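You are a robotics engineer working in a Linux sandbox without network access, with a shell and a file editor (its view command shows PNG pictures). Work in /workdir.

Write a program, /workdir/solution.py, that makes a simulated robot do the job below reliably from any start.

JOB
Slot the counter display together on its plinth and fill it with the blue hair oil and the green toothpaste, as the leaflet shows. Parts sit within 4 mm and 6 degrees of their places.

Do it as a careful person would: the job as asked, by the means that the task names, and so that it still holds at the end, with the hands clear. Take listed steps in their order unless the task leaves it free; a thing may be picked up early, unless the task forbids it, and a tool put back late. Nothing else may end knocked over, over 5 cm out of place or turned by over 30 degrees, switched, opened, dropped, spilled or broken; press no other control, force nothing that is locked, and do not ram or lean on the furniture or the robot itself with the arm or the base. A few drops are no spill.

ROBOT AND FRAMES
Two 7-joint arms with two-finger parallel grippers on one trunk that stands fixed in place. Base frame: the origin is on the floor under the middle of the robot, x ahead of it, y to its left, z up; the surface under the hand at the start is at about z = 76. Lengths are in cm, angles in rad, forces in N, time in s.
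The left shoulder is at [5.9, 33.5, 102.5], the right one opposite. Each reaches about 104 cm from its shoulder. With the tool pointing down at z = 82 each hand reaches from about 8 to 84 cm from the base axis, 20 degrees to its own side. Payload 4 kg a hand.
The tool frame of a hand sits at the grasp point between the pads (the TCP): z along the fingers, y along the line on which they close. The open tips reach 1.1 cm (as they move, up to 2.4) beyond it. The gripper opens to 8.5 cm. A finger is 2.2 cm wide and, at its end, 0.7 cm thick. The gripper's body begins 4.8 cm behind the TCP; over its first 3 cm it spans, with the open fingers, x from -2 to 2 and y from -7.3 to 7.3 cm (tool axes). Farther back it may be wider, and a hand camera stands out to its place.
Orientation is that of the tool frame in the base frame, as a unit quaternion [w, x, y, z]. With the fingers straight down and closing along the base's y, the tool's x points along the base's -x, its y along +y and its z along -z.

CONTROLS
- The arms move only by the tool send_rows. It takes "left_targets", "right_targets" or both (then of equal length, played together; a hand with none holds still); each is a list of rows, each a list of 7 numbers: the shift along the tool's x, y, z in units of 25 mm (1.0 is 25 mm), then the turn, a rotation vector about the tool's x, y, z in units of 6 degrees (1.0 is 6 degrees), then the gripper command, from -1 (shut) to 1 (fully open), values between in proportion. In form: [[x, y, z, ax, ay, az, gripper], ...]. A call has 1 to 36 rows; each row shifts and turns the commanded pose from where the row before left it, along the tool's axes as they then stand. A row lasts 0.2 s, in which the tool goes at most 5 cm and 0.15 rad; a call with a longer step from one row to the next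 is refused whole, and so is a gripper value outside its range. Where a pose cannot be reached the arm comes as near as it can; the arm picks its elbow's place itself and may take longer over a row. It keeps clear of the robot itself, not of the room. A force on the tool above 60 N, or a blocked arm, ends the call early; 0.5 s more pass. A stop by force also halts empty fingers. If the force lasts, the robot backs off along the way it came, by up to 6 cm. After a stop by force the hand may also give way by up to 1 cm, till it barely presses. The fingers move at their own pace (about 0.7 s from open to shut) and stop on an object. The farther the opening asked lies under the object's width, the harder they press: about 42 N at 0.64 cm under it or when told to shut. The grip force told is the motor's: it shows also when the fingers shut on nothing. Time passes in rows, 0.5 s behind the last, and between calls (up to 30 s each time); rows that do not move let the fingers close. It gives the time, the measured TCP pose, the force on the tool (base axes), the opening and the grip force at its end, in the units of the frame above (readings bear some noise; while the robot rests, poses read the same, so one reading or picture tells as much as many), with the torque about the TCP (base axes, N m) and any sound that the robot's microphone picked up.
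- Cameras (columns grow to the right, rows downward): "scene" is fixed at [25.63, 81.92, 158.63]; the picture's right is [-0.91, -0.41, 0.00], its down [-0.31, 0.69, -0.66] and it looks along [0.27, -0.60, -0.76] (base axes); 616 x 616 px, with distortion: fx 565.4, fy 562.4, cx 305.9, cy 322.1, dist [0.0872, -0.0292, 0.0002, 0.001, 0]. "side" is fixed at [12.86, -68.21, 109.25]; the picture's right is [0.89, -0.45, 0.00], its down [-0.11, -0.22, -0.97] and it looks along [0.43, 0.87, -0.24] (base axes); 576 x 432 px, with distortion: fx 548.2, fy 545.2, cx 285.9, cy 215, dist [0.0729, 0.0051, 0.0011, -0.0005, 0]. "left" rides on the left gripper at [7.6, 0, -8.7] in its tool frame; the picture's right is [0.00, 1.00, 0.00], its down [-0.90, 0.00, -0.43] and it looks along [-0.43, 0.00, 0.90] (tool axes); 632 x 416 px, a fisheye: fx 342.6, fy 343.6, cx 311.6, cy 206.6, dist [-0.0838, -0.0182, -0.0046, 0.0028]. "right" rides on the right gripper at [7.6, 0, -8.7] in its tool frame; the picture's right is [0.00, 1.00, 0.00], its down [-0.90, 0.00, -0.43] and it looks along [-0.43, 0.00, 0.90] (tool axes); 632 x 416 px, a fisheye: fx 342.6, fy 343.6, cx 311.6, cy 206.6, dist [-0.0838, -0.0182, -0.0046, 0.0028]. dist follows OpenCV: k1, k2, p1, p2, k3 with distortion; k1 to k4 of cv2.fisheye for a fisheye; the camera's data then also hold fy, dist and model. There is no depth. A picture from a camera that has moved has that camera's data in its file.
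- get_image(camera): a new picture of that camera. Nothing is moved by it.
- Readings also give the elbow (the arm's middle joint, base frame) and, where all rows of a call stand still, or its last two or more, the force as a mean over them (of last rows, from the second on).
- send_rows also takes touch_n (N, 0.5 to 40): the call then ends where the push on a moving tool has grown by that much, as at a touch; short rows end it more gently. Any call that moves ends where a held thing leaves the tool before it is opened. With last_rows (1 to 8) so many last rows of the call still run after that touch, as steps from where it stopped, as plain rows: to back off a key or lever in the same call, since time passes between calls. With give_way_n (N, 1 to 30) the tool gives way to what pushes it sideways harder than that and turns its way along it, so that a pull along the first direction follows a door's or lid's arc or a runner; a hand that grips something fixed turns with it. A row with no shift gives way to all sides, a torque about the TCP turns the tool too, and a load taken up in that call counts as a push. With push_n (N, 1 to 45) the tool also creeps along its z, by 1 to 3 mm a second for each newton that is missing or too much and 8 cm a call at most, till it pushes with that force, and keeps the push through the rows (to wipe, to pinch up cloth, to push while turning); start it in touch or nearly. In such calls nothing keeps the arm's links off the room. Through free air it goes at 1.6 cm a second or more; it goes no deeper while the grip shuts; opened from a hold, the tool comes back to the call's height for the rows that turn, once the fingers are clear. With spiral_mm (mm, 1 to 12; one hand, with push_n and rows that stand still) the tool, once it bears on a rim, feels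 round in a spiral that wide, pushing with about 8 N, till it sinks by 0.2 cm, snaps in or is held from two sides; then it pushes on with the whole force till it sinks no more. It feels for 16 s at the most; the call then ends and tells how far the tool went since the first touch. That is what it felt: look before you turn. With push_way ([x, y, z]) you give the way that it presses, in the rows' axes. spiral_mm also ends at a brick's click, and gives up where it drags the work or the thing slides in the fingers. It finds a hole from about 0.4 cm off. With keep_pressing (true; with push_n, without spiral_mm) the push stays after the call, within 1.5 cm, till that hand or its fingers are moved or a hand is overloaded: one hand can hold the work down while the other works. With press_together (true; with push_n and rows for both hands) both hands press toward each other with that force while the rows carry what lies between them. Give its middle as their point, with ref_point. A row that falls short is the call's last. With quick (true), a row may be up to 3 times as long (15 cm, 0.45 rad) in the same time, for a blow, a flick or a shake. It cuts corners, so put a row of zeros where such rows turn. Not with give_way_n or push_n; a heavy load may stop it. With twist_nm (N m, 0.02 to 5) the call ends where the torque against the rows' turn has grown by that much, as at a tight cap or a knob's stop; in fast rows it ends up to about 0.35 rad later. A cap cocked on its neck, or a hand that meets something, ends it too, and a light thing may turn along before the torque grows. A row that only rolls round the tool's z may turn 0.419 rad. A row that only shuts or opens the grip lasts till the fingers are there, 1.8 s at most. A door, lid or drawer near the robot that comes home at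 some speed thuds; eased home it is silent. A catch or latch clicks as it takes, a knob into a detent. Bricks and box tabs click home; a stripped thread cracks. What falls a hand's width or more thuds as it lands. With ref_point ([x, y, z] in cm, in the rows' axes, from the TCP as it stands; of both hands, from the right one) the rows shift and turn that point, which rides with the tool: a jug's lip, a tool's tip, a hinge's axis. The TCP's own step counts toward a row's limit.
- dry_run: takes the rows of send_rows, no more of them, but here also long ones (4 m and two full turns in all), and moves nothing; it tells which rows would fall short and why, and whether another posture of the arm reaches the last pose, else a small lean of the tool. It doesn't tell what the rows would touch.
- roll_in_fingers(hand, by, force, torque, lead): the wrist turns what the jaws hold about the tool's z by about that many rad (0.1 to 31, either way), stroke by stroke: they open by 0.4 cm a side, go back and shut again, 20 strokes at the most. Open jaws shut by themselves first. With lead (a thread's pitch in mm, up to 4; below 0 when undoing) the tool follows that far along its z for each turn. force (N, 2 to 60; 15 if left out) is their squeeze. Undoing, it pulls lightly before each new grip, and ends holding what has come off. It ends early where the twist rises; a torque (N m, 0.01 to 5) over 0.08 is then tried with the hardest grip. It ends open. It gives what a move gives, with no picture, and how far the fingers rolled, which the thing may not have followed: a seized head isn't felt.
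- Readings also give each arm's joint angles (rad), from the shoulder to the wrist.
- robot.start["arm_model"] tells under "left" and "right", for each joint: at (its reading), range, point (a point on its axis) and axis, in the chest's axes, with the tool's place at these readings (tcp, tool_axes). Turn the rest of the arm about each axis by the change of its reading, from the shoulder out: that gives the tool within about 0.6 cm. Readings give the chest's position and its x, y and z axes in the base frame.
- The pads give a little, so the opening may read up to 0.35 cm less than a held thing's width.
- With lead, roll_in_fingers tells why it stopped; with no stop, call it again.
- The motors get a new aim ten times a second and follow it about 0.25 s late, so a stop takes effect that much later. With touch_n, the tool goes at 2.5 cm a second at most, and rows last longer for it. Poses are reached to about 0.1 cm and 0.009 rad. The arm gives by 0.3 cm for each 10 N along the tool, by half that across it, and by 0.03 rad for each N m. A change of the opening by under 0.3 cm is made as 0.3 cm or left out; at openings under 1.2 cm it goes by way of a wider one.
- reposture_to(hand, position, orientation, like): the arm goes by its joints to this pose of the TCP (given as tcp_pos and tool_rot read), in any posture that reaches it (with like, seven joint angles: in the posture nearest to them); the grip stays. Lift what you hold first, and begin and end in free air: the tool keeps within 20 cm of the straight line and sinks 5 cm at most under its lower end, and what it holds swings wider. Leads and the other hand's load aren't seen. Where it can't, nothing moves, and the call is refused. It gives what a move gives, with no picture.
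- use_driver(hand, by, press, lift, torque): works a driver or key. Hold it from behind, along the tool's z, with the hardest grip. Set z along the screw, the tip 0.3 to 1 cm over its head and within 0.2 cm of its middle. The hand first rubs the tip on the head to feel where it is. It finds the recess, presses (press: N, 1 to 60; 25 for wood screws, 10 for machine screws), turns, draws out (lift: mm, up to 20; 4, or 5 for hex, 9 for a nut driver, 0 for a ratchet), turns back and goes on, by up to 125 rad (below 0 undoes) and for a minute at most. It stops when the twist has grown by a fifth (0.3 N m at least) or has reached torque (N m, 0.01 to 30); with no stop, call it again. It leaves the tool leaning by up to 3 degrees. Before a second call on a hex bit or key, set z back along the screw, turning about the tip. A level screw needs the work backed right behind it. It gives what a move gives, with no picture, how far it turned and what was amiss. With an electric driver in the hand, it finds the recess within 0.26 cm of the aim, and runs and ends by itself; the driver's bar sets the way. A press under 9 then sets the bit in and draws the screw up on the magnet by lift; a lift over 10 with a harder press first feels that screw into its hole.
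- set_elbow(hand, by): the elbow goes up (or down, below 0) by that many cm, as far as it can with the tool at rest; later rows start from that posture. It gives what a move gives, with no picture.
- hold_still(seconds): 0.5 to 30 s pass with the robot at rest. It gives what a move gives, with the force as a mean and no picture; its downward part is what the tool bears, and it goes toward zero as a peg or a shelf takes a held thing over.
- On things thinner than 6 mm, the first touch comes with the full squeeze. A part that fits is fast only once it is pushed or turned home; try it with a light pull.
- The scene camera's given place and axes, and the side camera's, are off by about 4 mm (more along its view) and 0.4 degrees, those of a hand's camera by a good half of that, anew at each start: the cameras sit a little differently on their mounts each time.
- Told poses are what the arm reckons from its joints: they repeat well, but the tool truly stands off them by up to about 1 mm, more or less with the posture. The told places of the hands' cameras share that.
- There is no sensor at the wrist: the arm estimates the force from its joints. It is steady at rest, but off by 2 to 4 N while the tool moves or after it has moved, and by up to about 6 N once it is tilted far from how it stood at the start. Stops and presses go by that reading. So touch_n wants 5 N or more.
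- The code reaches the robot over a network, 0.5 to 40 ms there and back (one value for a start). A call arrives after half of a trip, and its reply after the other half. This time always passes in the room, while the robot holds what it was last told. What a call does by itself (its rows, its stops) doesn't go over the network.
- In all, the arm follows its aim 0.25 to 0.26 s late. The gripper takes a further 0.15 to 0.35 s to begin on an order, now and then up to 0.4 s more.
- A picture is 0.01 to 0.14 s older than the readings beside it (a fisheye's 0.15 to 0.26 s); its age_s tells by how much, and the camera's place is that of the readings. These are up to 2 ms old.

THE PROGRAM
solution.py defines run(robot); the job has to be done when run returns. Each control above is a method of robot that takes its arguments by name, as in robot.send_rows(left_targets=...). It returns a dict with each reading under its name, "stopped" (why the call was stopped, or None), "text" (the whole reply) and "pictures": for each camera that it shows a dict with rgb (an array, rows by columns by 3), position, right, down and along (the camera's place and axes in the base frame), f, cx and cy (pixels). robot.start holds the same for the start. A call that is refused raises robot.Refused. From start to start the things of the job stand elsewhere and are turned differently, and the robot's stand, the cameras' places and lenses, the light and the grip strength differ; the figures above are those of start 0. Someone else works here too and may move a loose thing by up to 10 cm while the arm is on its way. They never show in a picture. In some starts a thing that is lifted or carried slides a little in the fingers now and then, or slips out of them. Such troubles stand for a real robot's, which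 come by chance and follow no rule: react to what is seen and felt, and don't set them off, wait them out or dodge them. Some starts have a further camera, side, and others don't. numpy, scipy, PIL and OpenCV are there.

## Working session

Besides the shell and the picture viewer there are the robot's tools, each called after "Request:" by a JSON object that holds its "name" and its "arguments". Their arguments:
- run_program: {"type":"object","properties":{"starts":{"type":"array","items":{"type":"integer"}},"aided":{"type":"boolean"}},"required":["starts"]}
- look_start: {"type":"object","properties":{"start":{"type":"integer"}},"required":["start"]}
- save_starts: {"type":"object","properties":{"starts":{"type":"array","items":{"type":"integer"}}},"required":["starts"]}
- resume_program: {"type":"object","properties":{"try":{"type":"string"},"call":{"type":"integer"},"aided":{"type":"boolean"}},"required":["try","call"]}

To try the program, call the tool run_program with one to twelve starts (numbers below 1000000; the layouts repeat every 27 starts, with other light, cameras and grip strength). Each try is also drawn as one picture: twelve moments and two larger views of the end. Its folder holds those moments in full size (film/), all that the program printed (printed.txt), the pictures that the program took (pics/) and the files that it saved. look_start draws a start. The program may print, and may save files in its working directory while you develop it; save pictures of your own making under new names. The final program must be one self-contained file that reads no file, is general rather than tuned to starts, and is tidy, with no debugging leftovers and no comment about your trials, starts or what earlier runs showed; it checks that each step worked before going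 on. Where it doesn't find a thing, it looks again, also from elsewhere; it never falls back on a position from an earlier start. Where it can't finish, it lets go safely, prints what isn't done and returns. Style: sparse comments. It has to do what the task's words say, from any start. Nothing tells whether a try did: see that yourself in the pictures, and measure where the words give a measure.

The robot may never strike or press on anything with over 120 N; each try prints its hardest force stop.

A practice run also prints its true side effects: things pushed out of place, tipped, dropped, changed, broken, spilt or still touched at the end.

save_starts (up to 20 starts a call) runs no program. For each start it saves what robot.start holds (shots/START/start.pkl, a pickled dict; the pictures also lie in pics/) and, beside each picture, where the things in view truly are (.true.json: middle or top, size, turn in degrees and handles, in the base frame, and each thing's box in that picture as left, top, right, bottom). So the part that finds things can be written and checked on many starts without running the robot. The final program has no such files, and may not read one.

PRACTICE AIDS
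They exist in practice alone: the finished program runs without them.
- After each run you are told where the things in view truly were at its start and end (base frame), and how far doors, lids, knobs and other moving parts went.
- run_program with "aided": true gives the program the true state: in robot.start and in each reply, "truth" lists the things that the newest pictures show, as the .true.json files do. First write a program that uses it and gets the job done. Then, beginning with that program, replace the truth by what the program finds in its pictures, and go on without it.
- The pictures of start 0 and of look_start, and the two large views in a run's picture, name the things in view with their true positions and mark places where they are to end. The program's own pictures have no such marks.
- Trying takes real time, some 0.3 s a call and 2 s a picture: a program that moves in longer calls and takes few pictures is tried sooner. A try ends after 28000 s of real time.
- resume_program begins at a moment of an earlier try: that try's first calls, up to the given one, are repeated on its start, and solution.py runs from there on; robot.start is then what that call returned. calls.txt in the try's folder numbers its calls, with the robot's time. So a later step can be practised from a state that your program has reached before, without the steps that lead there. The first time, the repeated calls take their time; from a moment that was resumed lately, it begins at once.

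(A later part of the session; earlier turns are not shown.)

```bash
cd /workdir && cat src/d_vision.py
```

```text
# ---------------------------------------------------------------- pictures

# hue and its tolerance in degrees, saturation from and to, greatest brightness against the table cloth
COLOURS = {"red": (2, 11, 0.15, 0.4, 2), "wood": (26, 11, 0.12, 0.3, 2), "yellow": (47, 9, 0.2, 0.45, 2),
           "green": (102, 25, 0.14, 0.3, 2), "teal": (170, 17, 0.12, 0.3, 2), "blue": (204, 10, 0.22, 0.45, 2),
           "navy": (228, 15, 0.12, 0.36, 0.85)}


def ramp(value, lo, hi):
    return np.clip((value - lo) / (hi - lo), 0, 1)


def sample(image, uv):
    uv = uv.astype(np.float32)
    return cv2.remap(image, uv[..., 0], uv[..., 1], cv2.INTER_LINEAR, borderMode=cv2.BORDER_REPLICATE)


def contrast(slope):
    tint = slope - slope.mean(-1, keepdims=True)
    return np.sqrt((slope ** 2).mean(-1) + 3 * (tint ** 2).mean(-1))


class Unknown:
    """A pose to be estimated, and its spread about where it is expected, along and about its own axes."""

    def __init__(self, T, spread):
        self.T, self.expected, self.spread = T.copy(), T.copy(), np.maximum(spread, 1e-5)


class View:
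    """A picture. The camera truly stands at its told place, moved by its mount's error and by the arm's."""

    def __init__(self, name, picture, mount, readings):
        self.name, self.data, self.mount = name, picture, mount
        u, _, v = np.linalg.svd(np.c_[picture["right"], picture["down"], picture["along"]])
        self.told = pose(picture["position"], u @ v)
        self.sag = Unknown(np.eye(4), np.repeat([0.05, 0.0015], 3))
        self.focal = np.array([picture["f"], picture.get("fy", picture["f"])])
        self.centre = np.array([picture["cx"], picture["cy"]])
        self.size = np.array(picture["rgb"].shape[1::-1])
        boxes = []
        for hand in HANDS:
            own = moved(tool_pose(readings, hand), finger_boxes(readings[hand + "_width"]))
            boxes += own if hand == name else arm_boxes(readings, hand)
        self.robot = Boxes(boxes)
        self.image = cv2.GaussianBlur(np.asarray(picture["rgb"], np.float32), (0, 0), 0.6)
        self.slopes = [cv2.Scharr(self.image, -1, dx, 1 - dx) / 32 for dx in (1, 0)]
        self.hsv = cv2.cvtColor(cv2.GaussianBlur(self.image, (0, 0), 0.5) / self.white(), cv2.COLOR_RGB2HSV)
        self.maps = {}

    @property
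    def T(self):
        return self.told @ self.mount.T @ self.sag.T

    def white(self):
        uv, seen = self.project(lattice([box(35, 75, -30, 60, TABLE, TABLE)], 1.0))
        cloth = self.at(self.image, uv[seen]) if seen.sum() > 100 else self.image[::8, ::8].reshape(-1, 3)
        return np.maximum(np.median(cloth[cloth.min(1) >= np.percentile(cloth.min(1), 75)], 0), 30)

    def at(self, image, uv):
        uv = np.clip(np.round(uv), 0, self.size - 1).astype(int)
        return image[uv[..., 1], uv[..., 0]]

    def colour(self, name):
        if name not in self.maps:
            hue, tolerance, pale, full, bright = COLOURS[name]
            off = np.abs((self.hsv[..., 0] - hue + 180) % 360 - 180)
            self.maps[name] = (ramp(off, 1.4 * tolerance, 0.7 * tolerance) * ramp(self.hsv[..., 1], pale, full)
                               * ramp(self.hsv[..., 2], bright + 0.2, bright) * ramp(self.hsv[..., 2], 0.04, 0.12))
        return self.maps[name]

    @cached_property
    def edge_distance(self):
        """For each of twelve directions, how far each pixel is from an edge that runs that way."""
        ways = [np.array([-np.sin(a), np.cos(a)], np.float32) for a in np.arange(12) * np.pi / 12]
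        layers = np.array([contrast(x * self.slopes[0] + y * self.slopes[1]) for x, y in ways])
        pixels, least = np.dstack(np.meshgrid(*map(np.arange, self.size))), np.maximum(0.96 * layers.max(0), 4)
        plain = [layer < np.max([least, sample(layer, pixels + way), sample(layer, pixels - way)], 0) for layer, way in zip(layers, ways)]
        return np.array([cv2.distanceTransform(np.uint8(layer), cv2.DIST_L2, 3) for layer in plain])

    def project(self, points):
        q = apply(inv(self.T), points)
        k = np.r_[self.data.get("dist", []), np.zeros(5)]
        r = np.hypot(q[..., 0], q[..., 1]) + 1e-9
        angle = np.arctan2(r, q[..., 2])
        if self.data.get("model") == "fisheye":
            a2 = angle ** 2
            flat = q[..., :2] * (angle * (1 + a2 * (k[0] + a2 * (k[1] + a2 * (k[2] + a2 * k[3])))) / r)[..., None]
        else:
            x, y = (q[..., i] / np.maximum(q[..., 2], 1e-3) for i in (0, 1))
            r2 = x * x + y * y
            gain = 1 + r2 * (k[0] + r2 * (k[1] + r2 * k[4]))
            flat = np.stack([x * gain + 2 * k[2] * x * y + k[3] * (r2 + 2 * x * x),
                             y * gain + k[2] * (r2 + 2 * y * y) + 2 * k[3] * x * y], -1)
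        uv = flat * self.focal + self.centre
        return uv, (angle < 0.98) & (uv > 3).all(-1) & (uv < self.size - 4).all(-1)

    def cast(self, things):
        """For each pixel, the distance to the robot or the first of the things, and that thing's number or -1."""
        pixels = np.stack(np.meshgrid(*(np.arange(1, n, 3.0) for n in self.size)), -1)
        lens = np.array([[self.focal[0], 0, self.centre[0]], [0, self.focal[1], self.centre[1]], [0, 0, 1]])
        model = cv2.fisheye if self.data.get("model") == "fisheye" else cv2
        flat = model.undistortPoints(pixels.reshape(-1, 1, 2), lens, np.array(self.data.get("dist", np.zeros(4)), float))[:, 0]
        far = apply(self.T, 300 * unit(np.c_[flat, np.ones(len(flat))]))
        depths = 300 * np.array([self.robot.hit(self.T[:3, 3], far, 0.2)] + [Boxes(t.boxes()).hit(self.T[:3, 3], far) for t in things])
        return [cv2.resize(layer.reshape(pixels.shape[:2]).astype(np.float32), self.size.tolist(), interpolation=cv2.INTER_NEAREST)
                for layer in (depths.min(0), depths.argmin(0) - 1)]

    def close_to(self, point):
        return np.linalg.norm(point - self.T[:3, 3]) < 45 and self.project(point)[1]

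    def sees(self, points, others=None):
        uv, seen = self.project(points)
        eye = self.T[:3, 3]
        seen[seen] = ~self.robot.hide(eye, points[seen], 0.15)
        if others is not None:
            seen[seen] = ~others.hide(eye, points[seen], 0.08)
        return uv, seen


class Outline:
    """The edges of a shape that a view should show, and what the picture holds across each of them."""

    def __init__(self, view, shape, T, others, reach):
        self.view = view
        eye = apply(inv(T), view.T[:3, 3])
        sight = unit(eye - shape.points)
        front1, front2 = ((sight * n).sum(1) > 0 for n in (shape.n1, shape.n2))
        i = np.flatnonzero((front1 != front2) | (shape.sharp & front1))
        i = i[~shape.solid.hide(eye, shape.points[i], -0.03)]
        uv, seen = view.sees(apply(T, shape.points[i]), others)
        i, self.uv = i[seen], uv[seen]
        self.local, self.count = shape.points[i], len(i)
        if self.count < 8:
            return
        self.points = apply(T, self.local)
        jacobian = np.stack([view.project(self.points + 0.01 * a)[0] - self.uv for a in (X, Y, Z)], -1) / 0.01
        along = np.einsum("nij,nj->ni", jacobian, shape.along[i] @ T[:3, :3].T)
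        outward = np.einsum("nij,nj->ni", jacobian, shape.outward[i] @ T[:3, :3].T)
        normal = unit(along[:, ::-1] * [1, -1])
        self.normal = normal * np.where((normal * outward).sum(1) < 0, -1, 1)[:, None]
        self.gain = np.einsum("ni,nij->nj", self.normal, jacobian)
        self.zoom = np.maximum(np.linalg.norm(self.gain, axis=1) / 14, 1)
        beside = self.points + 2.5 * self.gain / (self.gain ** 2).sum(1, keepdims=True)
        self.rim = (front1 != front2)[i] & ~shape.solid.hide(eye, eye + 3 * (apply(inv(T), beside) - eye)) | shape.printed[i]
        self.weight = np.minimum(np.linalg.norm(along, axis=1) / 3, 1) * np.where(self.rim, 1, 0.5)
        self.steps = np.arange(-reach, reach + 0.1, 0.5)
        across = self.uv[:, None] + self.steps[:, None] * self.normal[:, None]
        self.contrast = contrast(sum(sample(s, across) * self.normal[:, None, k, None] for k, s in enumerate(view.slopes)))
        paint = sample(view.colour(shape.colour), across)
        falls = -ndimage.gaussian_filter1d(paint, 2.5, axis=1, order=1, mode="nearest") * 6
        self.merit = self.contrast / (self.contrast + 12) + 0.6 * falls * self.rim[:, None]

    def motion(self, T, points):
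        """Pixels across each edge for each unit of shift and turn in the frame T."""
        gain = self.gain @ T[:3, :3]
        return np.c_[gain, np.cross(apply(inv(T), points), gain)]

    def match(self, width):
        c = self.contrast
        peak = (c[:, 1:-1] >= c[:, :-2]) & (c[:, 1:-1] > c[:, 2:]) & (c[:, 1:-1] > 2.5)
        worth = peak * np.maximum(self.merit[:, 1:-1], 0.01) * np.exp(-0.5 * (self.steps[1:-1] / width) ** 2)
        rows, k = np.arange(self.count), worth.argmax(1) + 1
        before, at, after = (c[rows, np.clip(k + d, 0, c.shape[1] - 1)] for d in (-2, 0, 2))
        self.miss = self.steps[k] + np.clip((after - before) / (2 * np.maximum(2 * at - before - after, 1e-3)), -0.5, 0.5)
        self.found = self.uv + self.miss[:, None] * self.normal
        self.trust = peak[rows, k - 1] * ramp(at, 2, 9)
        self.hit = self.trust * ramp(np.abs(self.miss) / self.zoom, 1.5, 0.7)


class Body(Unknown):
    """Things that are fitted to the pictures as one rigid whole."""

    def __init__(self, things, spread, frame=None):
        super().__init__(things[0].T if frame is None else frame, np.array(spread, float))
        self.members = [(thing, inv(self.T) @ thing.T) for thing in things]
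        self.support, self.shown, self.error, self.backing = 0.0, 0.0, self.spread, np.zeros(6)

    def put(self, T):
        self.T = T
        for thing, place in self.members:
            thing.T = T @ place

    def outlines(self, views, scene, reach):
        out = []
        for thing, _ in self.members:
            if thing.shape.colour is None:
                continue
            others = Boxes(b for other in scene if other is not thing for b in other.boxes())
            lines = [Outline(view, thing.shape, thing.T, others, reach) for view in views]
            out += [(thing, line) for line in lines if line.count >= 8]
        return out

    def grope(self, views, scene, rng):
        """Finds the best overlap of edges within the spread, by sampling from coarse to fine."""
        mean, root = offset(self.expected, self.T) / self.spread, np.eye(6) * 1.3
        for _ in range(2):
            start = mean
            lines = [line for _, line in self.outlines(views, scene, 24)]
            if not lines:
                return
            motion = np.vstack([line.motion(self.T, line.points) for line in lines]) * self.spread
            merit = np.vstack([line.merit * line.weight[:, None] for line in lines]).astype(np.float32)
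            weight = np.concatenate([line.weight for line in lines])
            some = rng.permutation(len(motion))[:700]
            motion, merit = motion[some], merit[some] / weight[some].sum()
            last = merit.shape[1] - 1
            for _ in range(5):
                blur = np.clip(0.6 * np.sqrt(((motion @ root) ** 2).sum(1).mean()), 0.5, 4)
                table = ndimage.gaussian_filter1d(merit, blur, axis=1)
                table[:, [0, -1]] = 0
                tries = mean + rng.standard_normal((700, 6)) @ root.T
                cells = np.clip((2 * (tries - start) @ motion.T + last / 2 + 0.5).astype(np.int32), 0, last)
                score = table.ravel()[cells + np.arange(len(some)) * (last + 1)].sum(1) - 0.003 * (tries ** 2).sum(1)
                best = tries[np.argsort(-score)[:35]]
                mean = best[:12].mean(0)
                root = np.linalg.cholesky((best - mean).T @ (best - mean) / len(best) + 1e-6 * np.eye(6))
            self.put(self.expected @ nudge(mean * self.spread))


def adjust(matches, unknowns, scale):
    """Robust least squares over bodies and cameras; gives the covariance."""
    slot = {id(u): slice(6 * k, 6 * k + 6) for k, u in enumerate(unknowns)}
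    stiffness = np.concatenate([u.spread for u in unknowns]) ** -2.0
    for _ in range(3):
        H = np.diag(stiffness)
        g = -stiffness * np.concatenate([offset(u.expected, u.T) for u in unknowns])
        for body, thing, line in matches:
            points = apply(thing.T, line.local)
            miss = ((line.found - line.view.project(points)[0]) * line.normal).sum(1)
            weight = line.weight * line.trust / (1 + (miss / scale) ** 2) ** 2
            camera = -line.motion(line.view.T, points)
            terms = [(slot[id(u)], J) for u, J in ((body, line.motion(body.T, points)), (line.view.mount, camera),
                                                   (line.view.sag, camera)) if id(u) in slot]
            for a, Ja in terms:
                g[a] += Ja.T @ (weight * miss)
                for b, Jb in terms:
                    H[a, b] += (Ja.T * weight) @ Jb
        step = np.linalg.solve(H, g)
        for u in unknowns:
            u.T = u.T @ nudge(step[slot[id(u)]])
            if isinstance(u, Body):
                u.put(u.T)
    return np.linalg.inv(H)


def settle(bodies, views, scene, cameras=(), widths=(2.0, 1.3, 1.0)):
    """Draws the bodies, and the given camera errors, to the nearest edges, and notes how well they then fit."""
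    def matches(width):
        found = [(body, thing, line) for body in bodies for thing, line in body.outlines(views, scene, 6)]
        for _, _, line in found:
            line.match(width)
        return found

    for width in widths:
        error = np.sqrt(np.diag(adjust(matches(width), [*bodies, *cameras], width)))
    final = matches(1.0)
    for k, body in enumerate(bodies):
        lines = [line for owner, _, line in final if owner is body]
        body.error = error[6 * k:6 * k + 6]
        body.shown = sum((line.weight * line.rim).sum() for line in lines)
        body.support = sum((line.weight * line.rim) @ line.hit for line in lines) / (body.shown + 2)
        if lines:
            stake = np.vstack([np.abs(line.motion(body.T, line.points)) * (line.weight / line.zoom)[:, None] for line in lines])
            body.backing = np.concatenate([line.hit for line in lines]) @ stake / (stake.sum(0) + 1e-6)


class Thing:
    def __init__(self, name, shape, T=None):
        self.name, self.shape, self.T = name, shape, T

    def boxes(self):
        return [] if self.T is None else moved(self.T, self.shape.boxes)

    @property
    def middle(self):
        return apply(self.T, self.shape.middle)


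class Scan:
    """Where above the table the colours lie, as several views agree on it. Known things are left out."""
    CELL, CORNER = 0.5, np.array([12, -60, TABLE])

    def __init__(self, views, known):
        self.views, self.known = views, [thing for thing in known if thing.T is not None]
        self.casts = [view.cast(self.known) for view in views]
        self.sights, self.paints, self.levels = {}, {}, {}
        self.grid = self.CORNER[:2] + self.CELL * np.dstack(np.mgrid[:176, :300])

    def sight(self, view, depth, z):
        points = np.dstack([self.grid, np.full(self.grid.shape[:2], z)])
        uv, seen = view.project(points)
        return uv.astype(np.float32), seen & (np.linalg.norm(points - view.T[:3, 3], axis=-1) < view.at(depth, uv) + 0.3)

    def paint(self, view, owner, colour):
        taken = np.isin(owner, [k for k, thing in enumerate(self.known) if thing.shape.colour == colour])
        free = cv2.erode(np.float32(~taken), np.ones((9, 9)))
        filled = cv2.erode(cv2.dilate(view.colour(colour) * free, np.ones((7, 7))), np.ones((5, 5)))
        return np.dstack([filled * free, free])

    def level(self, colour, z):
        z = round(z * 2) / 2
        if z not in self.sights:
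            self.sights[z] = [self.sight(view, depth, z) for view, (depth, _) in zip(self.views, self.casts)]
        if colour not in self.paints:
            self.paints[colour] = [self.paint(view, owner, colour) for view, (_, owner) in zip(self.views, self.casts)]
        if (colour, z) not in self.levels:
            looks = np.array([sample(paint, uv) * seen[..., None] for paint, (uv, seen) in zip(self.paints[colour], self.sights[z])])
            votes, voters = looks[..., 0], looks[..., 1]
            mean = np.expm1(np.log1p(4 * votes).sum(0) / (0.7 + voters.sum(0))) / 4
            self.levels[colour, z] = (mean * ramp(votes.sum(0), 0.5, 1.5)).astype(np.float32)
        return self.levels[colour, z]

    def volume(self, colour):
        return np.dstack([self.level(colour, TABLE + self.CELL * k) for k in range(46)])

    def spot(self, colour, near):
        """The middle of the strongest patch of a colour, by preference close to a point."""
        volume = ndimage.gaussian_filter(self.volume(colour) ** 2, 1.5)
        volume *= (0.3 + ramp(np.linalg.norm(self.grid - near[:2], axis=-1), 45, 15))[..., None]
        return self.CORNER + self.CELL * np.array(np.unravel_index(volume.argmax(), volume.shape)) if volume.max() > 0.01 else None

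    def edges(self, shape, turns, middles, within):
        """For many poses at once, the share of a shape's outline that lies within so many pixels of edges."""
        some = slice(None, None, (len(shape.points) + shape.sharp.sum()) // 500 + 1)
        points, along, n1, n2 = shape.points[some] - shape.middle, shape.along[some], shape.n1[some], shape.n2[some]
        hits, counts = np.zeros((2, len(turns)))
        for view, (depth, _) in zip(self.views, self.casts):
            if view.close_to(middles.mean(0)):
                eyes = np.float32((view.T[:3, 3] - middles)[:, None] @ turns)[:, 0]
                front1, front2 = (eyes @ np.float32(n.T) > np.float32(points * n).sum(1) for n in (n1, n2))
                k, i = np.nonzero((front1 != front2) | (shape.printed[some] & front1))
                at, way = (np.einsum("nij,nj->ni", turns[k], v[i]) for v in (points, along))
                uv, seen = view.project(at + middles[k])
                seen &= np.linalg.norm(eyes[k] - points[i], axis=1) < view.at(depth, uv) + 1
                dx, dy = (view.project(at + middles[k] + way)[0] - uv).T
                u, v = np.clip(np.round(uv), 0, view.size - 1).astype(int).T
                distance = view.edge_distance[np.round(np.arctan2(dy, dx) * 12 / np.pi).astype(int) % 12, v, u]
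                hits += np.bincount(k, np.hypot(dx, dy) * np.where(seen, np.exp(-distance / within), 0.3), len(turns))
                counts += np.bincount(k, np.hypot(dx, dy), len(turns))
        return hits / (counts + 30)

    def tumble(self, shape, spot, rng, by_edges):
        """Poses, turned any way, in which a shape covers its colours round a spot; best first."""
        volume, corners = self.volume(shape.colour), lattice(shape.boxes, 30) - shape.middle

        def score(turns, middles, count, step):
            cells = (turns @ (shape.paint[:count] - shape.middle).T + (middles - self.CORNER)[..., None]) / self.CELL
            lowest = (turns[:, 2] @ corners.T).min(1) + middles[:, 2]
            cover = ndimage.map_coordinates(volume, cells.swapaxes(0, 1), order=1).mean(1) - 0.3 * np.maximum(TABLE - lowest, 0)
            return 0.3 * cover + self.edges(shape, turns, middles, 1.5 + 4 * step) if by_edges else cover

        cells = np.argwhere(volume > 0.02)
        odds = volume[tuple(cells.T)] ** 3.0 * np.exp(-np.sum((self.CORNER + self.CELL * cells - spot) ** 2, axis=1) / 20)
        anchors = self.CORNER + self.CELL * rng.choice(cells, 40000, p=odds / odds.sum())
        turns = Rotation.from_quat(rng.standard_normal((40000, 4))).as_matrix()
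        square = Rotation.create_group("O").as_matrix()[rng.integers(24, size=20000)]
        turns[::2] = Rotation.from_rotvec(rng.uniform(0, 2 * np.pi, (20000, 1)) * Z).as_matrix() @ square
        middles = anchors - (turns @ (rng.choice(shape.paint, 40000) - shape.middle)[..., None])[..., 0]
        scores = np.concatenate([score(*batch, 40, 1) for batch in zip(np.split(turns, 100), np.split(middles, 100))])
        for keep, step in ((300, 1.0), (150, 0.5), (100, 0.25), (100, 0.1)):
            best = np.argsort(-scores)[:keep]
            turns, middles = turns[best], middles[best]
            scores = score(turns, middles, 150, step)
            for _ in range(60):
                noise = rng.standard_normal((keep, 6)) * step * (rng.random((keep, 6)) < 0.5)
                tries = turns @ Rotation.from_rotvec(0.25 * noise[:, 3:]).as_matrix(), middles + (turns @ noise[:, :3, None])[..., 0]
                new = score(*tries, 150, step)
                better = new > scores
                turns[better], middles[better], scores[better] = tries[0][better], tries[1][better], new[better]
        found = []
        for k in np.argsort(-scores):
            T = pose(middles[k] - turns[k] @ shape.middle, turns[k])
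            marks = apply(T, shape.hull[::7])
            if all(np.linalg.norm(marks[:, None] - apply(other, shape.hull), axis=-1).min(1).max() > 1.2 for _, other in found):
                found.append((scores[k], T))
        return found

    def search(self, members, count, near=None, radius=15):
        """The likeliest poses on the table for a rigid group of (shape, place in the group), best first."""
        marks = [(shape.colour, point, 1 / len(members) / len(points)) for shape, place in members
                 for points in [apply(place, shape.paint[:200 // len(members)])] for point in points]
        rows, columns = self.grid.shape[:2]
        pad = int(max(np.hypot(*point[:2]) for _, point, _ in marks) / self.CELL) + 2
        padded = {key: np.pad(self.level(key[0], TABLE + key[1] / 2), pad)
                  for key in {(colour, round(point[2] * 2)) for colour, point, _ in marks}}
        yaws = np.arange(0, 360, 4) * DEG
        scores = np.zeros((len(yaws), rows, columns), np.float32)
        for score, yaw in zip(scores, yaws):
            turn = rot(yaw * Z)
            for colour, point, share in marks:
                i, j = pad + np.round((turn @ point)[:2] / self.CELL).astype(int)
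                score += np.float32(share) * padded[colour, round(point[2] * 2)][i:i + rows, j:j + columns]
        if near is not None:
            scores *= np.linalg.norm(self.grid - near[:2, 3], axis=-1) < radius
            scores[np.abs(wrap(yaws - heading(near[:3, 0]))) > 42 * DEG] = 0
        found = []
        for _ in range(count):
            k, i, j = np.unravel_index(scores.argmax(), scores.shape)
            found.append((float(scores[k, i, j]), pose([*self.grid[i, j], TABLE], rot(yaws[k] * Z))))
            scores[np.abs(wrap(yaws - yaws[k])) < 14 * DEG, max(i - 4, 0):i + 5, max(j - 4, 0):j + 5] = 0
        return found
```

```bash
cd /workdir && cat src/e_arms.py src/g_plan.py && cat dev/hook.py
```

```text
# ---------------------------------------------------------------- moving

def aimed(yaw, tilt=0.0):
    """Tool axes that point down and by tilt toward yaw, with the camera behind."""
    return rot(yaw * Z) @ rot(-tilt * Y) @ DOWN


def lean_and_yaw(T):
    axis = np.cross(-Z, T[:3, 2])
    lean = unit(axis) * np.arctan2(np.linalg.norm(axis), -T[2, 2])
    return lean, heading(-rot(-lean) @ T[:3, 0])


def glide(A, B, turn=None, step=3.0, angle=0.12):
    """Poses from A to B, turning about the vertical by turn, or else the short way."""
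    (lean_a, yaw_a), (lean_b, yaw_b) = lean_and_yaw(A), lean_and_yaw(B)
    turn = wrap(yaw_b - yaw_a) if turn is None else turn
    way = B[:3, 3] - A[:3, 3]
    count = max(1, int(np.ceil(max(np.linalg.norm(way) / step, np.hypot(turn, np.linalg.norm(lean_b - lean_a)) / angle))))
    return [pose(A[:3, 3] + s * way, rot(lean_a + s * (lean_b - lean_a)) @ aimed(yaw_a + s * turn))
            for s in np.arange(1, count + 1) / count]


def corner(a, b, opposite):
    return np.arccos(np.clip((a ** 2 + b ** 2 - opposite ** 2) / (2 * a * b), -1, 1))


def strain(hand, T):
    """Below 0 where the arm is at ease, 1 where its elbow or wrist is close to a limit."""
    way = apply(T, -WRIST * Z) - shoulder(hand)
    stretch, way = np.linalg.norm(way), unit(way)
    dip = corner(stretch, FOREARM, UPPER_ARM)
    bend = np.arccos((np.cos(dip) * way - np.sin(dip) * unit(Z - way[2] * way)) @ T[:3, 2])
    return max((stretch - 67) / 5.6, (40 - stretch) / 9, (bend - 1.66) / 0.3)


def elbow_ahead(hand, T):
    """How far the upper arm leans forward. Where it stands upright, the shoulder's joints spin against each other."""
    way = apply(T, -WRIST * Z) - shoulder(hand)
    stretch = np.linalg.norm(way)
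    return np.arccos(way[2] / stretch) - corner(stretch, UPPER_ARM, FOREARM)


def eased(hand, T):
    """The pose leaned away from the robot as far as the arm needs."""
    axis = rot(bearing(hand, T) * Z) @ -Y
    leaned = (pose(T[:3, 3], rot(angle * DEG * axis) @ T[:3, :3]) for angle in range(40))
    return next((P for P in leaned if strain(hand, P) < 1), T)


def bearing(hand, T):
    return heading(apply(T, -WRIST * Z) - shoulder(hand))


def wind(hand, T, about=165 * DEG):
    """How far the last joints are wound from having the camera face the shoulder; they allow about one turn."""
    return about + wrap(SIDE[hand] * (lean_and_yaw(T)[1] - bearing(hand, T)) - about)


def turn_between(hand, A, wound, B):
    return SIDE[hand] * (wind(hand, B) - wound) + wrap(bearing(hand, B) - bearing(hand, A))


BODY_POINTS = lattice(BODY_BOXES, 1.8, shell=True)


@lru_cache(maxsize=None)
def hand_points(width):
    boxes = finger_boxes(width)
    return np.vstack([lattice([boxes[0], boxes[5]], 0.45, shell=True), lattice(boxes, 1.0, shell=True), BODY_POINTS])


class Arms:
    def __init__(self, robot):
        self.robot, self.now = robot, robot.start
        self.aim = {hand: self.tool(hand) for hand in HANDS}
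        self.jaw = {hand: self.width(hand) for hand in HANDS}
        self.resting = True

    def tool(self, hand):
        return tool_pose(self.now, hand)

    def width(self, hand):
        return self.now[hand + "_width"]

    def force(self, hand):
        return np.array(self.now[hand + "_force"])

    def presses(self, hand):
        return np.linalg.norm(self.force(hand)) > 12

    def holds(self, hand):
        return self.now[hand + "_grasp_force"] > 1.5 and self.width(hand) > 0.2

    def wound(self, hand):
        q = self.now[hand + "_joint angles"]
        return wind(hand, self.aim[hand], np.pi - q[6] - q[4] * np.cos(q[5]))

    def twisted(self, hand):
        q = self.now[hand + "_joint angles"]
        return abs(q[0] + SIDE[hand] * bearing(hand, self.tool(hand))) > 1.4 or abs(q[4]) > 2.3

    def untwist(self, hand, T):
        """Goes there by the joints, into the plain posture with the elbow up."""
        like = [-SIDE[hand] * bearing(hand, T), 0.3, 0, 1.3, 0, 1.55, np.pi - wind(hand, T)]
        self.now = self.robot.reposture_to(hand=hand, position=T[:3, 3].tolist(), like=[float(angle) for angle in like],
                                           orientation=np.roll(Rotation.from_matrix(T[:3, :3]).as_quat(), 1).tolist())
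        self.aim[hand], self.resting = self.tool(hand), False
        note("untwisted", hand, self.now[hand + "_joint angles"], apart(T, self.tool(hand)), self.now["stopped"])

    def rows(self, hand, poses):
        jaw = np.clip(self.jaw[hand] / 4.25 - 1, -1, 1)
        steps = [offset(A, B) for A, B in zip([self.aim[hand], *poses], poses)]
        return {hand + "_targets": [np.r_[d[:3] / 2.5, d[3:] / (6 * DEG), jaw].tolist() for d in steps]}

    def reaches(self, hand, poses):
        try:
            return "short" not in self.robot.dry_run(**self.rows(hand, poses[::-int(np.ceil(len(poses) / 30))][::-1]))["text"]
        except self.robot.Refused:
            return False

    def follow(self, hand, poses, **options):
        """Plays the poses, a row each; gives the reason if the robot stopped on the way."""
        for i in range(0, len(poses), 36):
            self.now = self.robot.send_rows(**self.rows(hand, poses[i:i + 36]), **options)
            self.resting = False
            aim, tool = poses[i:i + 36][-1], self.tool(hand)
            distance, angle = apart(aim, tool)
            astray = self.now["stopped"] or (distance > 0.6 or angle > 0.04) and not self.presses(hand)
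            self.aim[hand] = tool if astray else aim if options or self.presses(hand) else aim @ nudge(0.25 * offset(aim, tool))
            if astray:
                return self.now["stopped"] or "fell short"
        return None

    def line(self, hand, T, step=2.0, **options):
        return self.follow(hand, glide(self.aim[hand], T, step=step), **options)

    def trim(self, hand, T, points, within=0.06):
        """Corrects the aim till the given points of the tool frame are read to be where T has them."""
        stopped = None
        for _ in range(4):
            if stopped or self.presses(hand) or np.abs(apply(self.tool(hand), points) - apply(T, points))[:, :2].max() < within:
                break
            stopped = self.follow(hand, [self.aim[hand] @ nudge(0.7 * offset(self.tool(hand), T))] * 2)
        return stopped

    def grip(self, hand, width):
        self.jaw[hand] = width
        self.follow(hand, [self.aim[hand]])

    def rest(self, seconds=0.6):
        if not self.resting:
            self.now, self.resting = self.robot.hold_still(seconds=seconds), True



# ---------------------------------------------------------------- grasps

# Two faces that the pads can take, depth back from their tips; at the given tilts the part can be set in its place.
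Pinch = namedtuple("Pinch", "contact axis width depth play tilts cost", defaults=((), 0))
Move = namedtuple("Move", "cost hand grasp T slot flip", defaults=(None, None))


def pinches(shape):
    if shape is CARTON:
        return [Pinch((0, 0, z), axis, width, 1.5, 1.4, tilts, cost)
                for z, tilts in ((9.6, range(0, 60, 8)), (8.4, (40, 48, 56)), (5.5, ()), (3.4, ()), (1.4, ()))
                for axis, width, cost in ((Y, 1.9, 0), (X, 2.1, 0.7))]
    if shape is BOTTLE:
        return ([Pinch((0, 0, 9.6), axis, 1.5, 1.05, 1.6, range(0, 60, 8)) for axis in (X, Y)]
                + [Pinch((0, 0, z), axis, width, 1.2, 1.4) for z in (1.7, 3.4, 5.2) for axis, width in ((X, 2.68), (Y, 1.88))])
    if shape is PANEL:
        return ([Pinch((0, 0.8, 5.3), X, 0.6, 1.7, 2.0, (24, 32)), Pinch((0, 5.1, 13.5), X, 0.6, 1.8, 2.0, (0, 8, 16), 5)]
                + [Pinch((0, y, z), X, 0.6, 1.2, 2.0) for y, z in ((-4, 2.5), (0, 1.8), (4.2, 2), (4.4, 6), (5.1, 10))]
                + [Pinch((0, 5.1, z), Y, 1.8, 1.2, 1.6) for z in (9.2, 10.2, 11.4, 12.8, 14.4, 16)]
                + [Pinch((0, y, height / 2), Z, height, 1.2, 1.6) for y, height in ((-0.7, 6.6), (-3.4, 5.95), (-5.7, 4.6))])
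    if shape is HEADER:
        return ([Pinch((x, 0, 5.8), Y, 0.4, 1.8, 2.2, range(0, 30, 8), abs(x) / 3) for x in (0, -3, 3, -5, 5)]
                + [Pinch((x, 0, z), Y, 0.4, 1.2, 2.2) for x, z in ((-10.7, 4), (10.7, 4), (-5, 1.7), (5, 1.7))]
                + [Pinch((x, 0, 3.75), Z, 7.5, 1.0, 1.0) for x in (0, -3, 3, -6, 6, -8.8, 8.8)])
    out = [Pinch((x, 0, 0.25), Y, 4.4, 1.5, 1.4, range(0, 30, 8) if shape is YELLOW and abs(x) < 4 else (), abs(x) / 2)
           for x in PITCH * np.arange(-2.5, 3, 0.5)]
    out += [Pinch((x, y, 0.25), Z, 0.5, 1.0, 2.0) for x in PITCH * np.arange(-2.5, 3) for y in (-1.2, 1.2)]
    return out + [Pinch((x, y, 0.25), Y, 1.1, 1.5, 1.0, (0, 8, 16) if abs(x) < 4 else (), abs(x) / 2)
                  for x in PITCH * np.arange(-2, 3) for y in (-1.66, 1.66) if shape is RED]


class Grasp:
    """T is the tool in the part's frame. A plate held by its edges can roll about the hinge."""

    def __init__(self, shape, pinch, side, tilt):
        y, z = side * pinch.axis, X if pinch.axis[2] else -Z
        axes = np.c_[np.cross(y, z), y, z] @ rot(-tilt * DEG * Y)
        self.shape, self.contact, self.width, self.depth = shape, np.array(pinch.contact), pinch.width, pinch.depth
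        if shape in (YELLOW, RED, BOTTLE) and abs(tilt) <= 60:
            self.depth = min(self.depth, (self.depth - 1.1 * abs(np.sin(tilt * DEG))) / np.cos(tilt * DEG))
        self.T = pose(self.contact - axes[:, 2] * (tip(self.width) - self.depth), axes)
        self.open, self.loose = self.width + pinch.play, self.width + 0.6
        self.shut = max(self.width - (0.25 if shape is CARTON else 0.7), 0)
        self.hinge = np.cross(y, np.eye(3)[np.argmin(shape.hi - shape.lo)]) * (shape not in (CARTON, BOTTLE))
        self.seats = tilt in pinch.tilts and (shape is not PANEL or side < 0)
        self.cost = pinch.cost + (tilt / 25) ** 2 * (3 if shape in (YELLOW, RED) else 1)

    def at(self, T, opening=None):
        grasp = copy.copy(self)
        grasp.T, grasp.open = T, opening or self.open
        return grasp

    @cached_property
    def possible(self):
        surface = apply(inv(self.T), np.vstack([self.shape.points[::2], self.shape.hull]))
        return self.depth > 0 and all(Boxes(finger_boxes(width) + BODY_BOXES).gap(surface, 1) > 0.03 for width in (self.loose, self.open))

    def leaves_room(self, other):
        if not -0.65 < self.T[:3, 2] @ other.T[:3, 2] < 0.45 or np.linalg.norm(self.contact - other.contact) < 3 or not other.possible:
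            return False
        hand = Boxes(moved(inv(other.T) @ self.T, finger_boxes(self.width) + finger_boxes(self.open) + BODY_BOXES))
        return hand.gap(BODY_POINTS, 3) > 2.5 and all(hand.gap(hand_points(other.open) - back * Z, 1) > 0.9 for back in (0, 3))


GRASPS = {shape: [Grasp(shape, pinch, side, tilt) for pinch in pinches(shape) for side in (1, -1)
                  for tilt in {*pinch.tilts, *range(-165, 181, 15)}] for shape in DEPTH}


def other_hand(hand):
    return HANDS[hand == "left"]


def upward(T):
    """The steepest way up between the pads."""
    return unit(Z - T[2, 1] * T[:3, 1])


def reaching(cost, grasp, T, lift, *where):
    for hand in HANDS:
        worst = max(0, *(strain(hand, shifted(T, up * Z)) for up in (0, lift)))
        if worst < 1:
            yield Move(cost + 2 * worst ** 2 + ramp(abs(wind(hand, T) - 165 * DEG), 150 * DEG, 180 * DEG), hand, grasp, T, *where)


def picks(table, thing, grasps, shift=0, rolls=(0,)):
    """Ways to take a part where it lies, easiest first. The fingertips stop short of what it lies on.
    With rolls, in degrees, the hand leans aside and the part turns to the pads as they close."""
    obstacles, out = table.obstacles(thing), []
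    for grasp, roll in itertools.product(grasps, rolls):
        turn, wider = pose(rotation=rot(roll * DEG * Z)), abs(roll) / 30
        place = shifted(thing.T, shift) @ turn
        T, less = place @ grasp.T, 0
        if T[2, 2] > -0.55 or not grasp.possible:
            continue
        tips = np.array([(x, y * (width / 2 + thick), tip(width)) for x in (-1.1, 1.1) for y in (-1, 1)
                         for width, thick in ((grasp.width, 0.3), (grasp.loose + wider, 0.7))[:1 + bool(roll)]])
        for _ in range(2):
            less += max(0.03 + wider / 10 - obstacles.gap(apply(T, tips - less * Z), 1), 0) / -T[2, 2]
        if less > grasp.depth:
            continue
        T = T @ pose(-less * Z)
        body_gap = obstacles.gap(apply(T, BODY_POINTS), 3)
        for opening, tight in ((grasp.open + wider, 0), (grasp.loose + wider, 2)):
            gaps = [obstacles.gap(apply(T, hand_points(opening)) + up * upward(T), 1) for up in (0, 0.8, 2.5, 4)]
            if min(gaps) > 0.03 and body_gap > 0.8:
                cost = ramp(min(gaps[1:]), 0.8, 0) + 0.7 * ramp(body_gap, 2.5, 0.8) + 0.3 * less + (1 + T[2, 2]) + tight + 2 * wider
                lever = np.linalg.norm((apply(thing.T, grasp.contact) - thing.middle)[:2])
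                out += reaching(cost + lever / 15, grasp.at(inv(place) @ T, opening), T, 6, None, turn)
                break
    return sorted(out, key=lambda move: move.cost)


def leaning_picks(table, thing, shift=0):
    return picks(table, thing, GRASPS[thing.shape], shift, (-20, -10, 10, 20) if thing.shape in (CARTON, BOTTLE) else ())


def puts(table, thing, slot, grasps, slack=0.0):
    """Ways to set a part into a slot, easiest first."""
    obstacles, out = table.obstacles(thing), []
    for grasp, flip in itertools.product([grasp for grasp in grasps if grasp.seats and grasp.possible], flips(thing.shape)):
        T = table.seat(thing.shape, slot) @ flip @ grasp.T
        gap, body_gap = (obstacles.gap(apply(T, points), 3) + slack for points in (hand_points(grasp.loose), BODY_POINTS))
        if gap > 0.02 and body_gap > 0.8:
            out += reaching(grasp.cost + 1.5 * ramp(gap, 0.8, 0) + 0.7 * ramp(body_gap, 2.5, 0.8), grasp, T, DEPTH[thing.shape] + 4, slot, flip)
    return sorted(out, key=lambda move: move.cost)


def takers(hand, grasp, goals):
    """Grasps for the other hand beside this one: first those that can set the part, then those that can pass it back."""
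    ready = dict.fromkeys(goal.grasp for goal in goals if goal.hand != hand)
    yield from ((0, taker) for taker in ready if grasp.leaves_room(taker))
    wanted = list(dict.fromkeys(goal.grasp for goal in goals))[:6]
    for taker in sorted(GRASPS[grasp.shape], key=lambda g: abs(g.T[:3, 2] @ grasp.T[:3, 2]) + np.linalg.norm(g.contact - g.shape.middle) / 10):
        if any(taker.leaves_room(goal) for goal in wanted) and grasp.leaves_room(taker):
            yield 1, taker


def meetings(table, hand, giver, taker):
    """Poses of a part in the air at which both hands have it, each leaning in from its own side."""
    left, right = (grasp.T[:3, 2] for grasp in ((giver, taker) if hand == "left" else (taker, giver)))
    down, across = unit(left + right), unit(right - left)
    frame = pose((giver.contact + taker.contact) / 2, np.c_[np.cross(across, down), across, down])
    ahead = np.clip(table.area[0, 0] + 10, 46, 54)
    for z, tilt, yaw, x in itertools.product((94, 100, 107, 114), (15, 40, -10), (0, -25, 25), (ahead, ahead - 8)):
        yield pose((x, 0, z), aimed(yaw * DEG, tilt * DEG)) @ inv(frame)


def way_out(table, thing):
    """The shift that frees a part from what it stands in or lies under, so that it can go straight up."""
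    hull = apply(thing.T, thing.shape.hull)
    ways = sorted((way for way in (*thing.T[:3, :3].T, *-thing.T[:3, :3].T) if way[2] > -0.1), key=lambda way: -way[2])
    obstacles = table.obstacles(thing)
    least = min(obstacles.gap(hull), 0) - 0.2
    if least < -0.7:
        return 3 * ways[0]
    for length, way in itertools.product((0, 2, 4, 6, 9, 12), ways):
        steps = [s * way for s in np.arange(0, length, 0.5)] + [length * way + s * Z for s in np.arange(0, 9, 0.25)]
        if all(obstacles.gap(hull + step, 1) > least for step in steps):
            return (length + 0.5) * way + 0.2 * Z if length else 0 * Z
    return 0 * Z


def drags(table, thing):
    """Ways to draw a part, with shut fingertips on its top, to where they can get round it; each with its shift."""
    hull, obstacles, fingers = apply(thing.T, thing.shape.hull), table.obstacles(thing), hand_points(0)
    least, middle, along = min(obstacles.gap(hull), 0) - 0.25, hull.mean(0), thing.T[:3, :3] @ thing.shape.axis
    bounds = np.vstack([table.area, middle[:2]]) - middle[:2]
    shifts, touches = [0 * Z], []
    for length, angle in itertools.product((2, 4, 8, 12, 17), range(0, 360, 20)):
        way = rot((heading(along) + angle * DEG) * Z)[:2, 0]
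        shift = np.r_[np.clip(length * way, bounds.min(0), bounds.max(0)), 0]
        if np.linalg.norm(shifts - shift, axis=1).min() > 1 and all(obstacles.gap(hull + s * shift, 1) > least for s in np.linspace(0, 1, 16)):
            shifts.append(shift)
    for aside, yaw, tilt in itertools.product((0, -3.5, 3.5), range(0, 360, 30), range(-30, 46, 15)):
        top = hull[np.linalg.norm(hull - middle - aside * along - Z, axis=1).argmin()]
        R = aimed(yaw * DEG, tilt * DEG)
        edge = np.array([-1.1 * np.sign(R[2, 0].round(3)), 0, tip(0)])
        touches += reaching(abs(aside) / 3 + abs(abs(tilt) - 15) / 20, None, pose(top, R) @ pose(-edge), 4)
    touches.sort(key=lambda move: move.cost)
    for ways in (partial(picks, grasps=GRASPS[thing.shape]), leaning_picks):
        ease = np.array([min(sum(np.exp(-move.cost / 2) for move in ways(table, thing, shift=shift)), 6) for shift in shifts])
        worth = (ease - ease[0]) / (12 + np.linalg.norm(shifts, axis=1))
        for shift in (shifts[k] for k in np.argsort(-worth) if worth[k] > 0):
            clear = (move for move in touches if strain(move.hand, shifted(move.T, shift)) < 1 and all(
                obstacles.gap(apply(move.T, fingers) + step, 1) > 0.25 for step in (3 * Z, *np.linspace(0 * Z, shift, 9))))
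            yield from ((move, shift) for move in itertools.islice(clear, 2))


# ======== development logging
import pickle as _pk, time as _tm, traceback as _tb
np.set_printoptions(precision=3, suppress=True, linewidth=250)
_TN={'display plinth':PLINTH,'blue side panel':PANEL,'red shelf':RED,'yellow shelf':YELLOW,'header card':HEADER,'blue hair oil bottle':BOTTLE,'green toothpaste carton':CARTON}
import re as _re
def _fmt(x):
    if isinstance(x,(float,np.floating)): return f'{x:.2f}'.replace('0.','.',int(abs(x)<1))
    if isinstance(x,np.ndarray) and x.shape==(6,): return '<'+' '.join(map(_fmt,x[:3]))+'|'+' '.join(f'{v/DEG:.1f}' for v in x[3:])+'>'
    if isinstance(x,(list,tuple,np.ndarray)): return '['+' '.join(map(_fmt,x))+']'
    x=_re.sub('; the commanded pose now.*','',str(x))
    return _re.sub(r'stopped in row (\d+) \((\w+) hand\): the force on the tool changed by as much as was asked',r'touch@\1',x)
class _Spy:
    def __init__(s,r):
        s.r=r; s.start=r.start; s.Refused=r.Refused; s.calls=[('start',{},s.strip(r.start))]; s.truth=r.start.get('truth') or []; s.n=0; s.clock=0
        s.f=open('log.txt','w'); s.t0=_tm.time(); s.pics=0; s.first=list(s.truth); s.last=s.truth
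    def strip(s,d):
        d=dict(d); d['pictures']={k:{a:b for a,b in v.items() if a!='rgb'} for k,v in d.get('pictures',{}).items()}; return d
    def log(s,*a):
        print(f'[{s.n} t{s.clock:.0f} p{s.pics}]',*map(_fmt,a),file=s.f,flush=True)
    def __getattr__(s,name):
        def call(**k):
            try: d=getattr(s.r,name)(**k)
            except s.r.Refused as e:
                s.log('REFUSED',name,str(e)[:200]); s.calls.append((name,k,None)); raise
            s.n+=1; s.pics+=name=='get_image'; s.clock=d.get('clock',s.clock); s.calls.append((name,k,s.strip(d)))
            if d.get('truth'): s.truth=d['truth']
            if d.get('stopped') and 'as was asked' not in d['stopped']: s.log('STOPPED',name,d['stopped'])
            if name=='dry_run' and 'short' in d['text']: s.log('dry',d['text'][:170])
            for key in d:
                if 'sound' in key or 'heard' in key: s.log('SOUND',d[key])
            return d
        return call
_J=[None]; _TR=[]
def _true(thing):
    tr=_J[0].robot.truth
    if isinstance(tr,dict): tr=tr['things']
    c=[t for t in tr if _TN.get(t['name']) is thing.shape]
    return min(c,key=lambda t:np.linalg.norm(t['centre']-thing.middle)) if c and thing.T is not None else None
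def _vs(thing):
    t=_true(thing)
    if not t: return ''
    return f"| T {' '.join(map(str,t['centre']))} y{t['yaw']:.0f} t{t['tilt']} d{_fmt(thing.middle-t['centre'])} {(heading(thing.T[:3,0])/DEG-t['yaw']+90)%180-90:.1f}"+(f" myt{np.arccos(thing.T[2,2])/DEG:.0f}" if t['tilt']>6 else '')
def note(*a,thing=None,views=None,**_):
    job=_J[0]; job.robot.log(*a,_vs(thing) if thing else ''); tb=job.table
    if a[0]=='calibrated':
        for t in (tb.plinth,tb.panels[0],tb.red,tb.header,tb.cartons[0]): job.robot.log('  ',t.name,_vs(t))
    if a[0] in ('TROUBLE','STOP') and not isinstance(a[1],Trouble): job.robot.log(_tb.format_exc()); print('EXC',_tb.format_exc()[-300:])
    if a[0]=='TROUBLE': print(f'{job.robot.n}:',str(a[1])[:90])
    if a[0] in ('loose','TROUBLE') and 'Replay' not in type(job.robot.r).__name__:
        _pk.dump(dict(T=[t.T for t in tb.scene],clutter=[(t.shape.boxes,t.T) for t in tb.clutter],placed={tb.scene.index(t):s for t,s in tb.placed.items()},
            mounts={n:m.T for n,m in job.mounts.items()},thing=tb.scene.index(thing) if thing else None,spot=a[1] if a[0]=='loose' else None,
            views=[v.n for v in views or []],hold=job.hold and (job.hold.hand,tb.scene.index(job.hold.thing),job.hold.grasp.T)),open(f'state_{job.robot.n}.pkl','wb'))
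        _pk.dump(job.robot.calls,open('calls.pkl','wb'))
    if a[0]=='PLACED': _TR.clear()
    if a[0]=='TROUBLE':
        _TR.append(str(a[1]))
        if _TR.count(_TR[-1])>=3 and 'slipped' not in _TR[-1]: raise RuntimeError('3 times')
    if 'Replay' in type(job.robot.r).__name__: job.robot.r.on_note(job,job.robot.n,a,thing,views)
_vi=View.__init__
def _view_init(s,*a): _vi(s,*a); s.n=(len(_J[0].robot.calls)-1 if _J[0] else 0,s.name)
View.__init__=_view_init
_ji=Job.__init__
def _job_init(s,robot):
    _ji(s,robot); _J[0]=s
    rng=np.random.default_rng(int(abs(robot.start['left_tcp_pos'][0])*1000+abs(robot.start['pictures']['left']['cx'])*10)+_SEED); follow=s.arms.follow
    todo={t for t in s.table.parts if rng.random()<_DROP.get(t.name.split()[0],0)}
    def dropping(hand,poses,**k):
        if s.hold and s.hold.hand==hand and s.hold.thing in todo and len(poses)>10 and not k:
            todo.discard(s.hold.thing); n=int(rng.integers(1,len(poses)-2)); follow(hand,poses[:n]); jaw=s.arms.jaw[hand]
            s.arms.jaw[hand]=s.hold.grasp.open; follow(hand,poses[n:n+4]); s.arms.grip(hand,jaw); s.arms.rest(); robot.log('FORCED DROP',s.hold.thing.name,n,len(poses)); return 'dropped'
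        return follow(hand,poses,**k)
    s.arms.follow=dropping
    def mislead(things):
        tb=s.table
        if rng.random()>=_DROP.get('move',0): return
        ob=tb.obstacles(*things,*([s.hold.thing] if s.hold else [])); pts=lattice([b for t in things for b in t.boxes()],2); c=pose(things[0].T[:3,3])
        for _ in range(200):
            d=np.r_[rng.uniform(3,10)*unit(rng.standard_normal(2)),0,0,0,rng.uniform(-.3,.3)]; M=c@nudge(d)@inv(c)
            if ob.gap(apply(M,pts)+.6*Z)>.5:
                for t in things: t.T=M@t.T
                return robot.log('MISLED',things[0].name,d)
    fetch,deliver,twisted=s.fetch,s.deliver,s.arms.twisted
    def fetch2(things,vary):
        if 'move' in _DROP: mislead(s.table.homes[things[0]][0].things)
        return fetch(things,vary)
    def deliver2():
        if 'move' in _DROP and s.passes==1: mislead(s.table.display)
        return deliver()
    left={h:_DROP.get('twist',0) for h in HANDS}; untwist=s.arms.untwist
    def twisted2(h): return twisted(h) or left[h]>0 and len(s.table.placed)>=15-4*left[h]
    def untwist2(h,T): left[h]-=1; return untwist(h,T)
    s.fetch,s.deliver,s.arms.twisted,s.arms.untwist=fetch2,deliver2,twisted2,untwist2
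Job.__init__=_job_init
def _final():
    job=_J[0]; tb=job.table; p=_true(tb.plinth)
    if not p: return
    P=pose((*p['centre'][:2],TABLE),rot(p['yaw']*DEG*Z))
    if P[:3,0]@tb.plinth.T[:3,0]<0: P=P@HALF_TURN
    out=[]
    for t,slot in tb.placed.items():
        x,y,z={PANEL:(slot*SPAN,0,.6),YELLOW:(0,1.7,7.2),RED:(0,-3.4,5.2),CARTON:(slot*PITCH,1.7,2.2),BOTTLE:(slot*PITCH,-3.4,2.2),HEADER:(0,5.1,13.1)}[t.shape]
        q=_true(t); out.append((np.linalg.norm(apply(P,np.array([x,y,z])+t.shape.middle)-q['centre']),np.hypot((q['yaw']-p['yaw']+90)%180-90,q['tilt'])))
    job.robot.log('FINAL',out); print('placed',len(out),'worst',_fmt(np.max(out,0)) if out else '')
_run=run
def run(robot):
    spy=_Spy(robot)
    try:
        _run(spy); _final()
    except Exception:
        spy.log(_tb.format_exc()); print('CRASH',_tb.format_exc()[-100:])
    finally:
        spy.log('END real',_tm.time()-spy.t0,'cpu',_tm.process_time())
        if 'Replay' not in type(robot).__name__: _pk.dump(spy.calls,open('calls.pkl','wb'))
```

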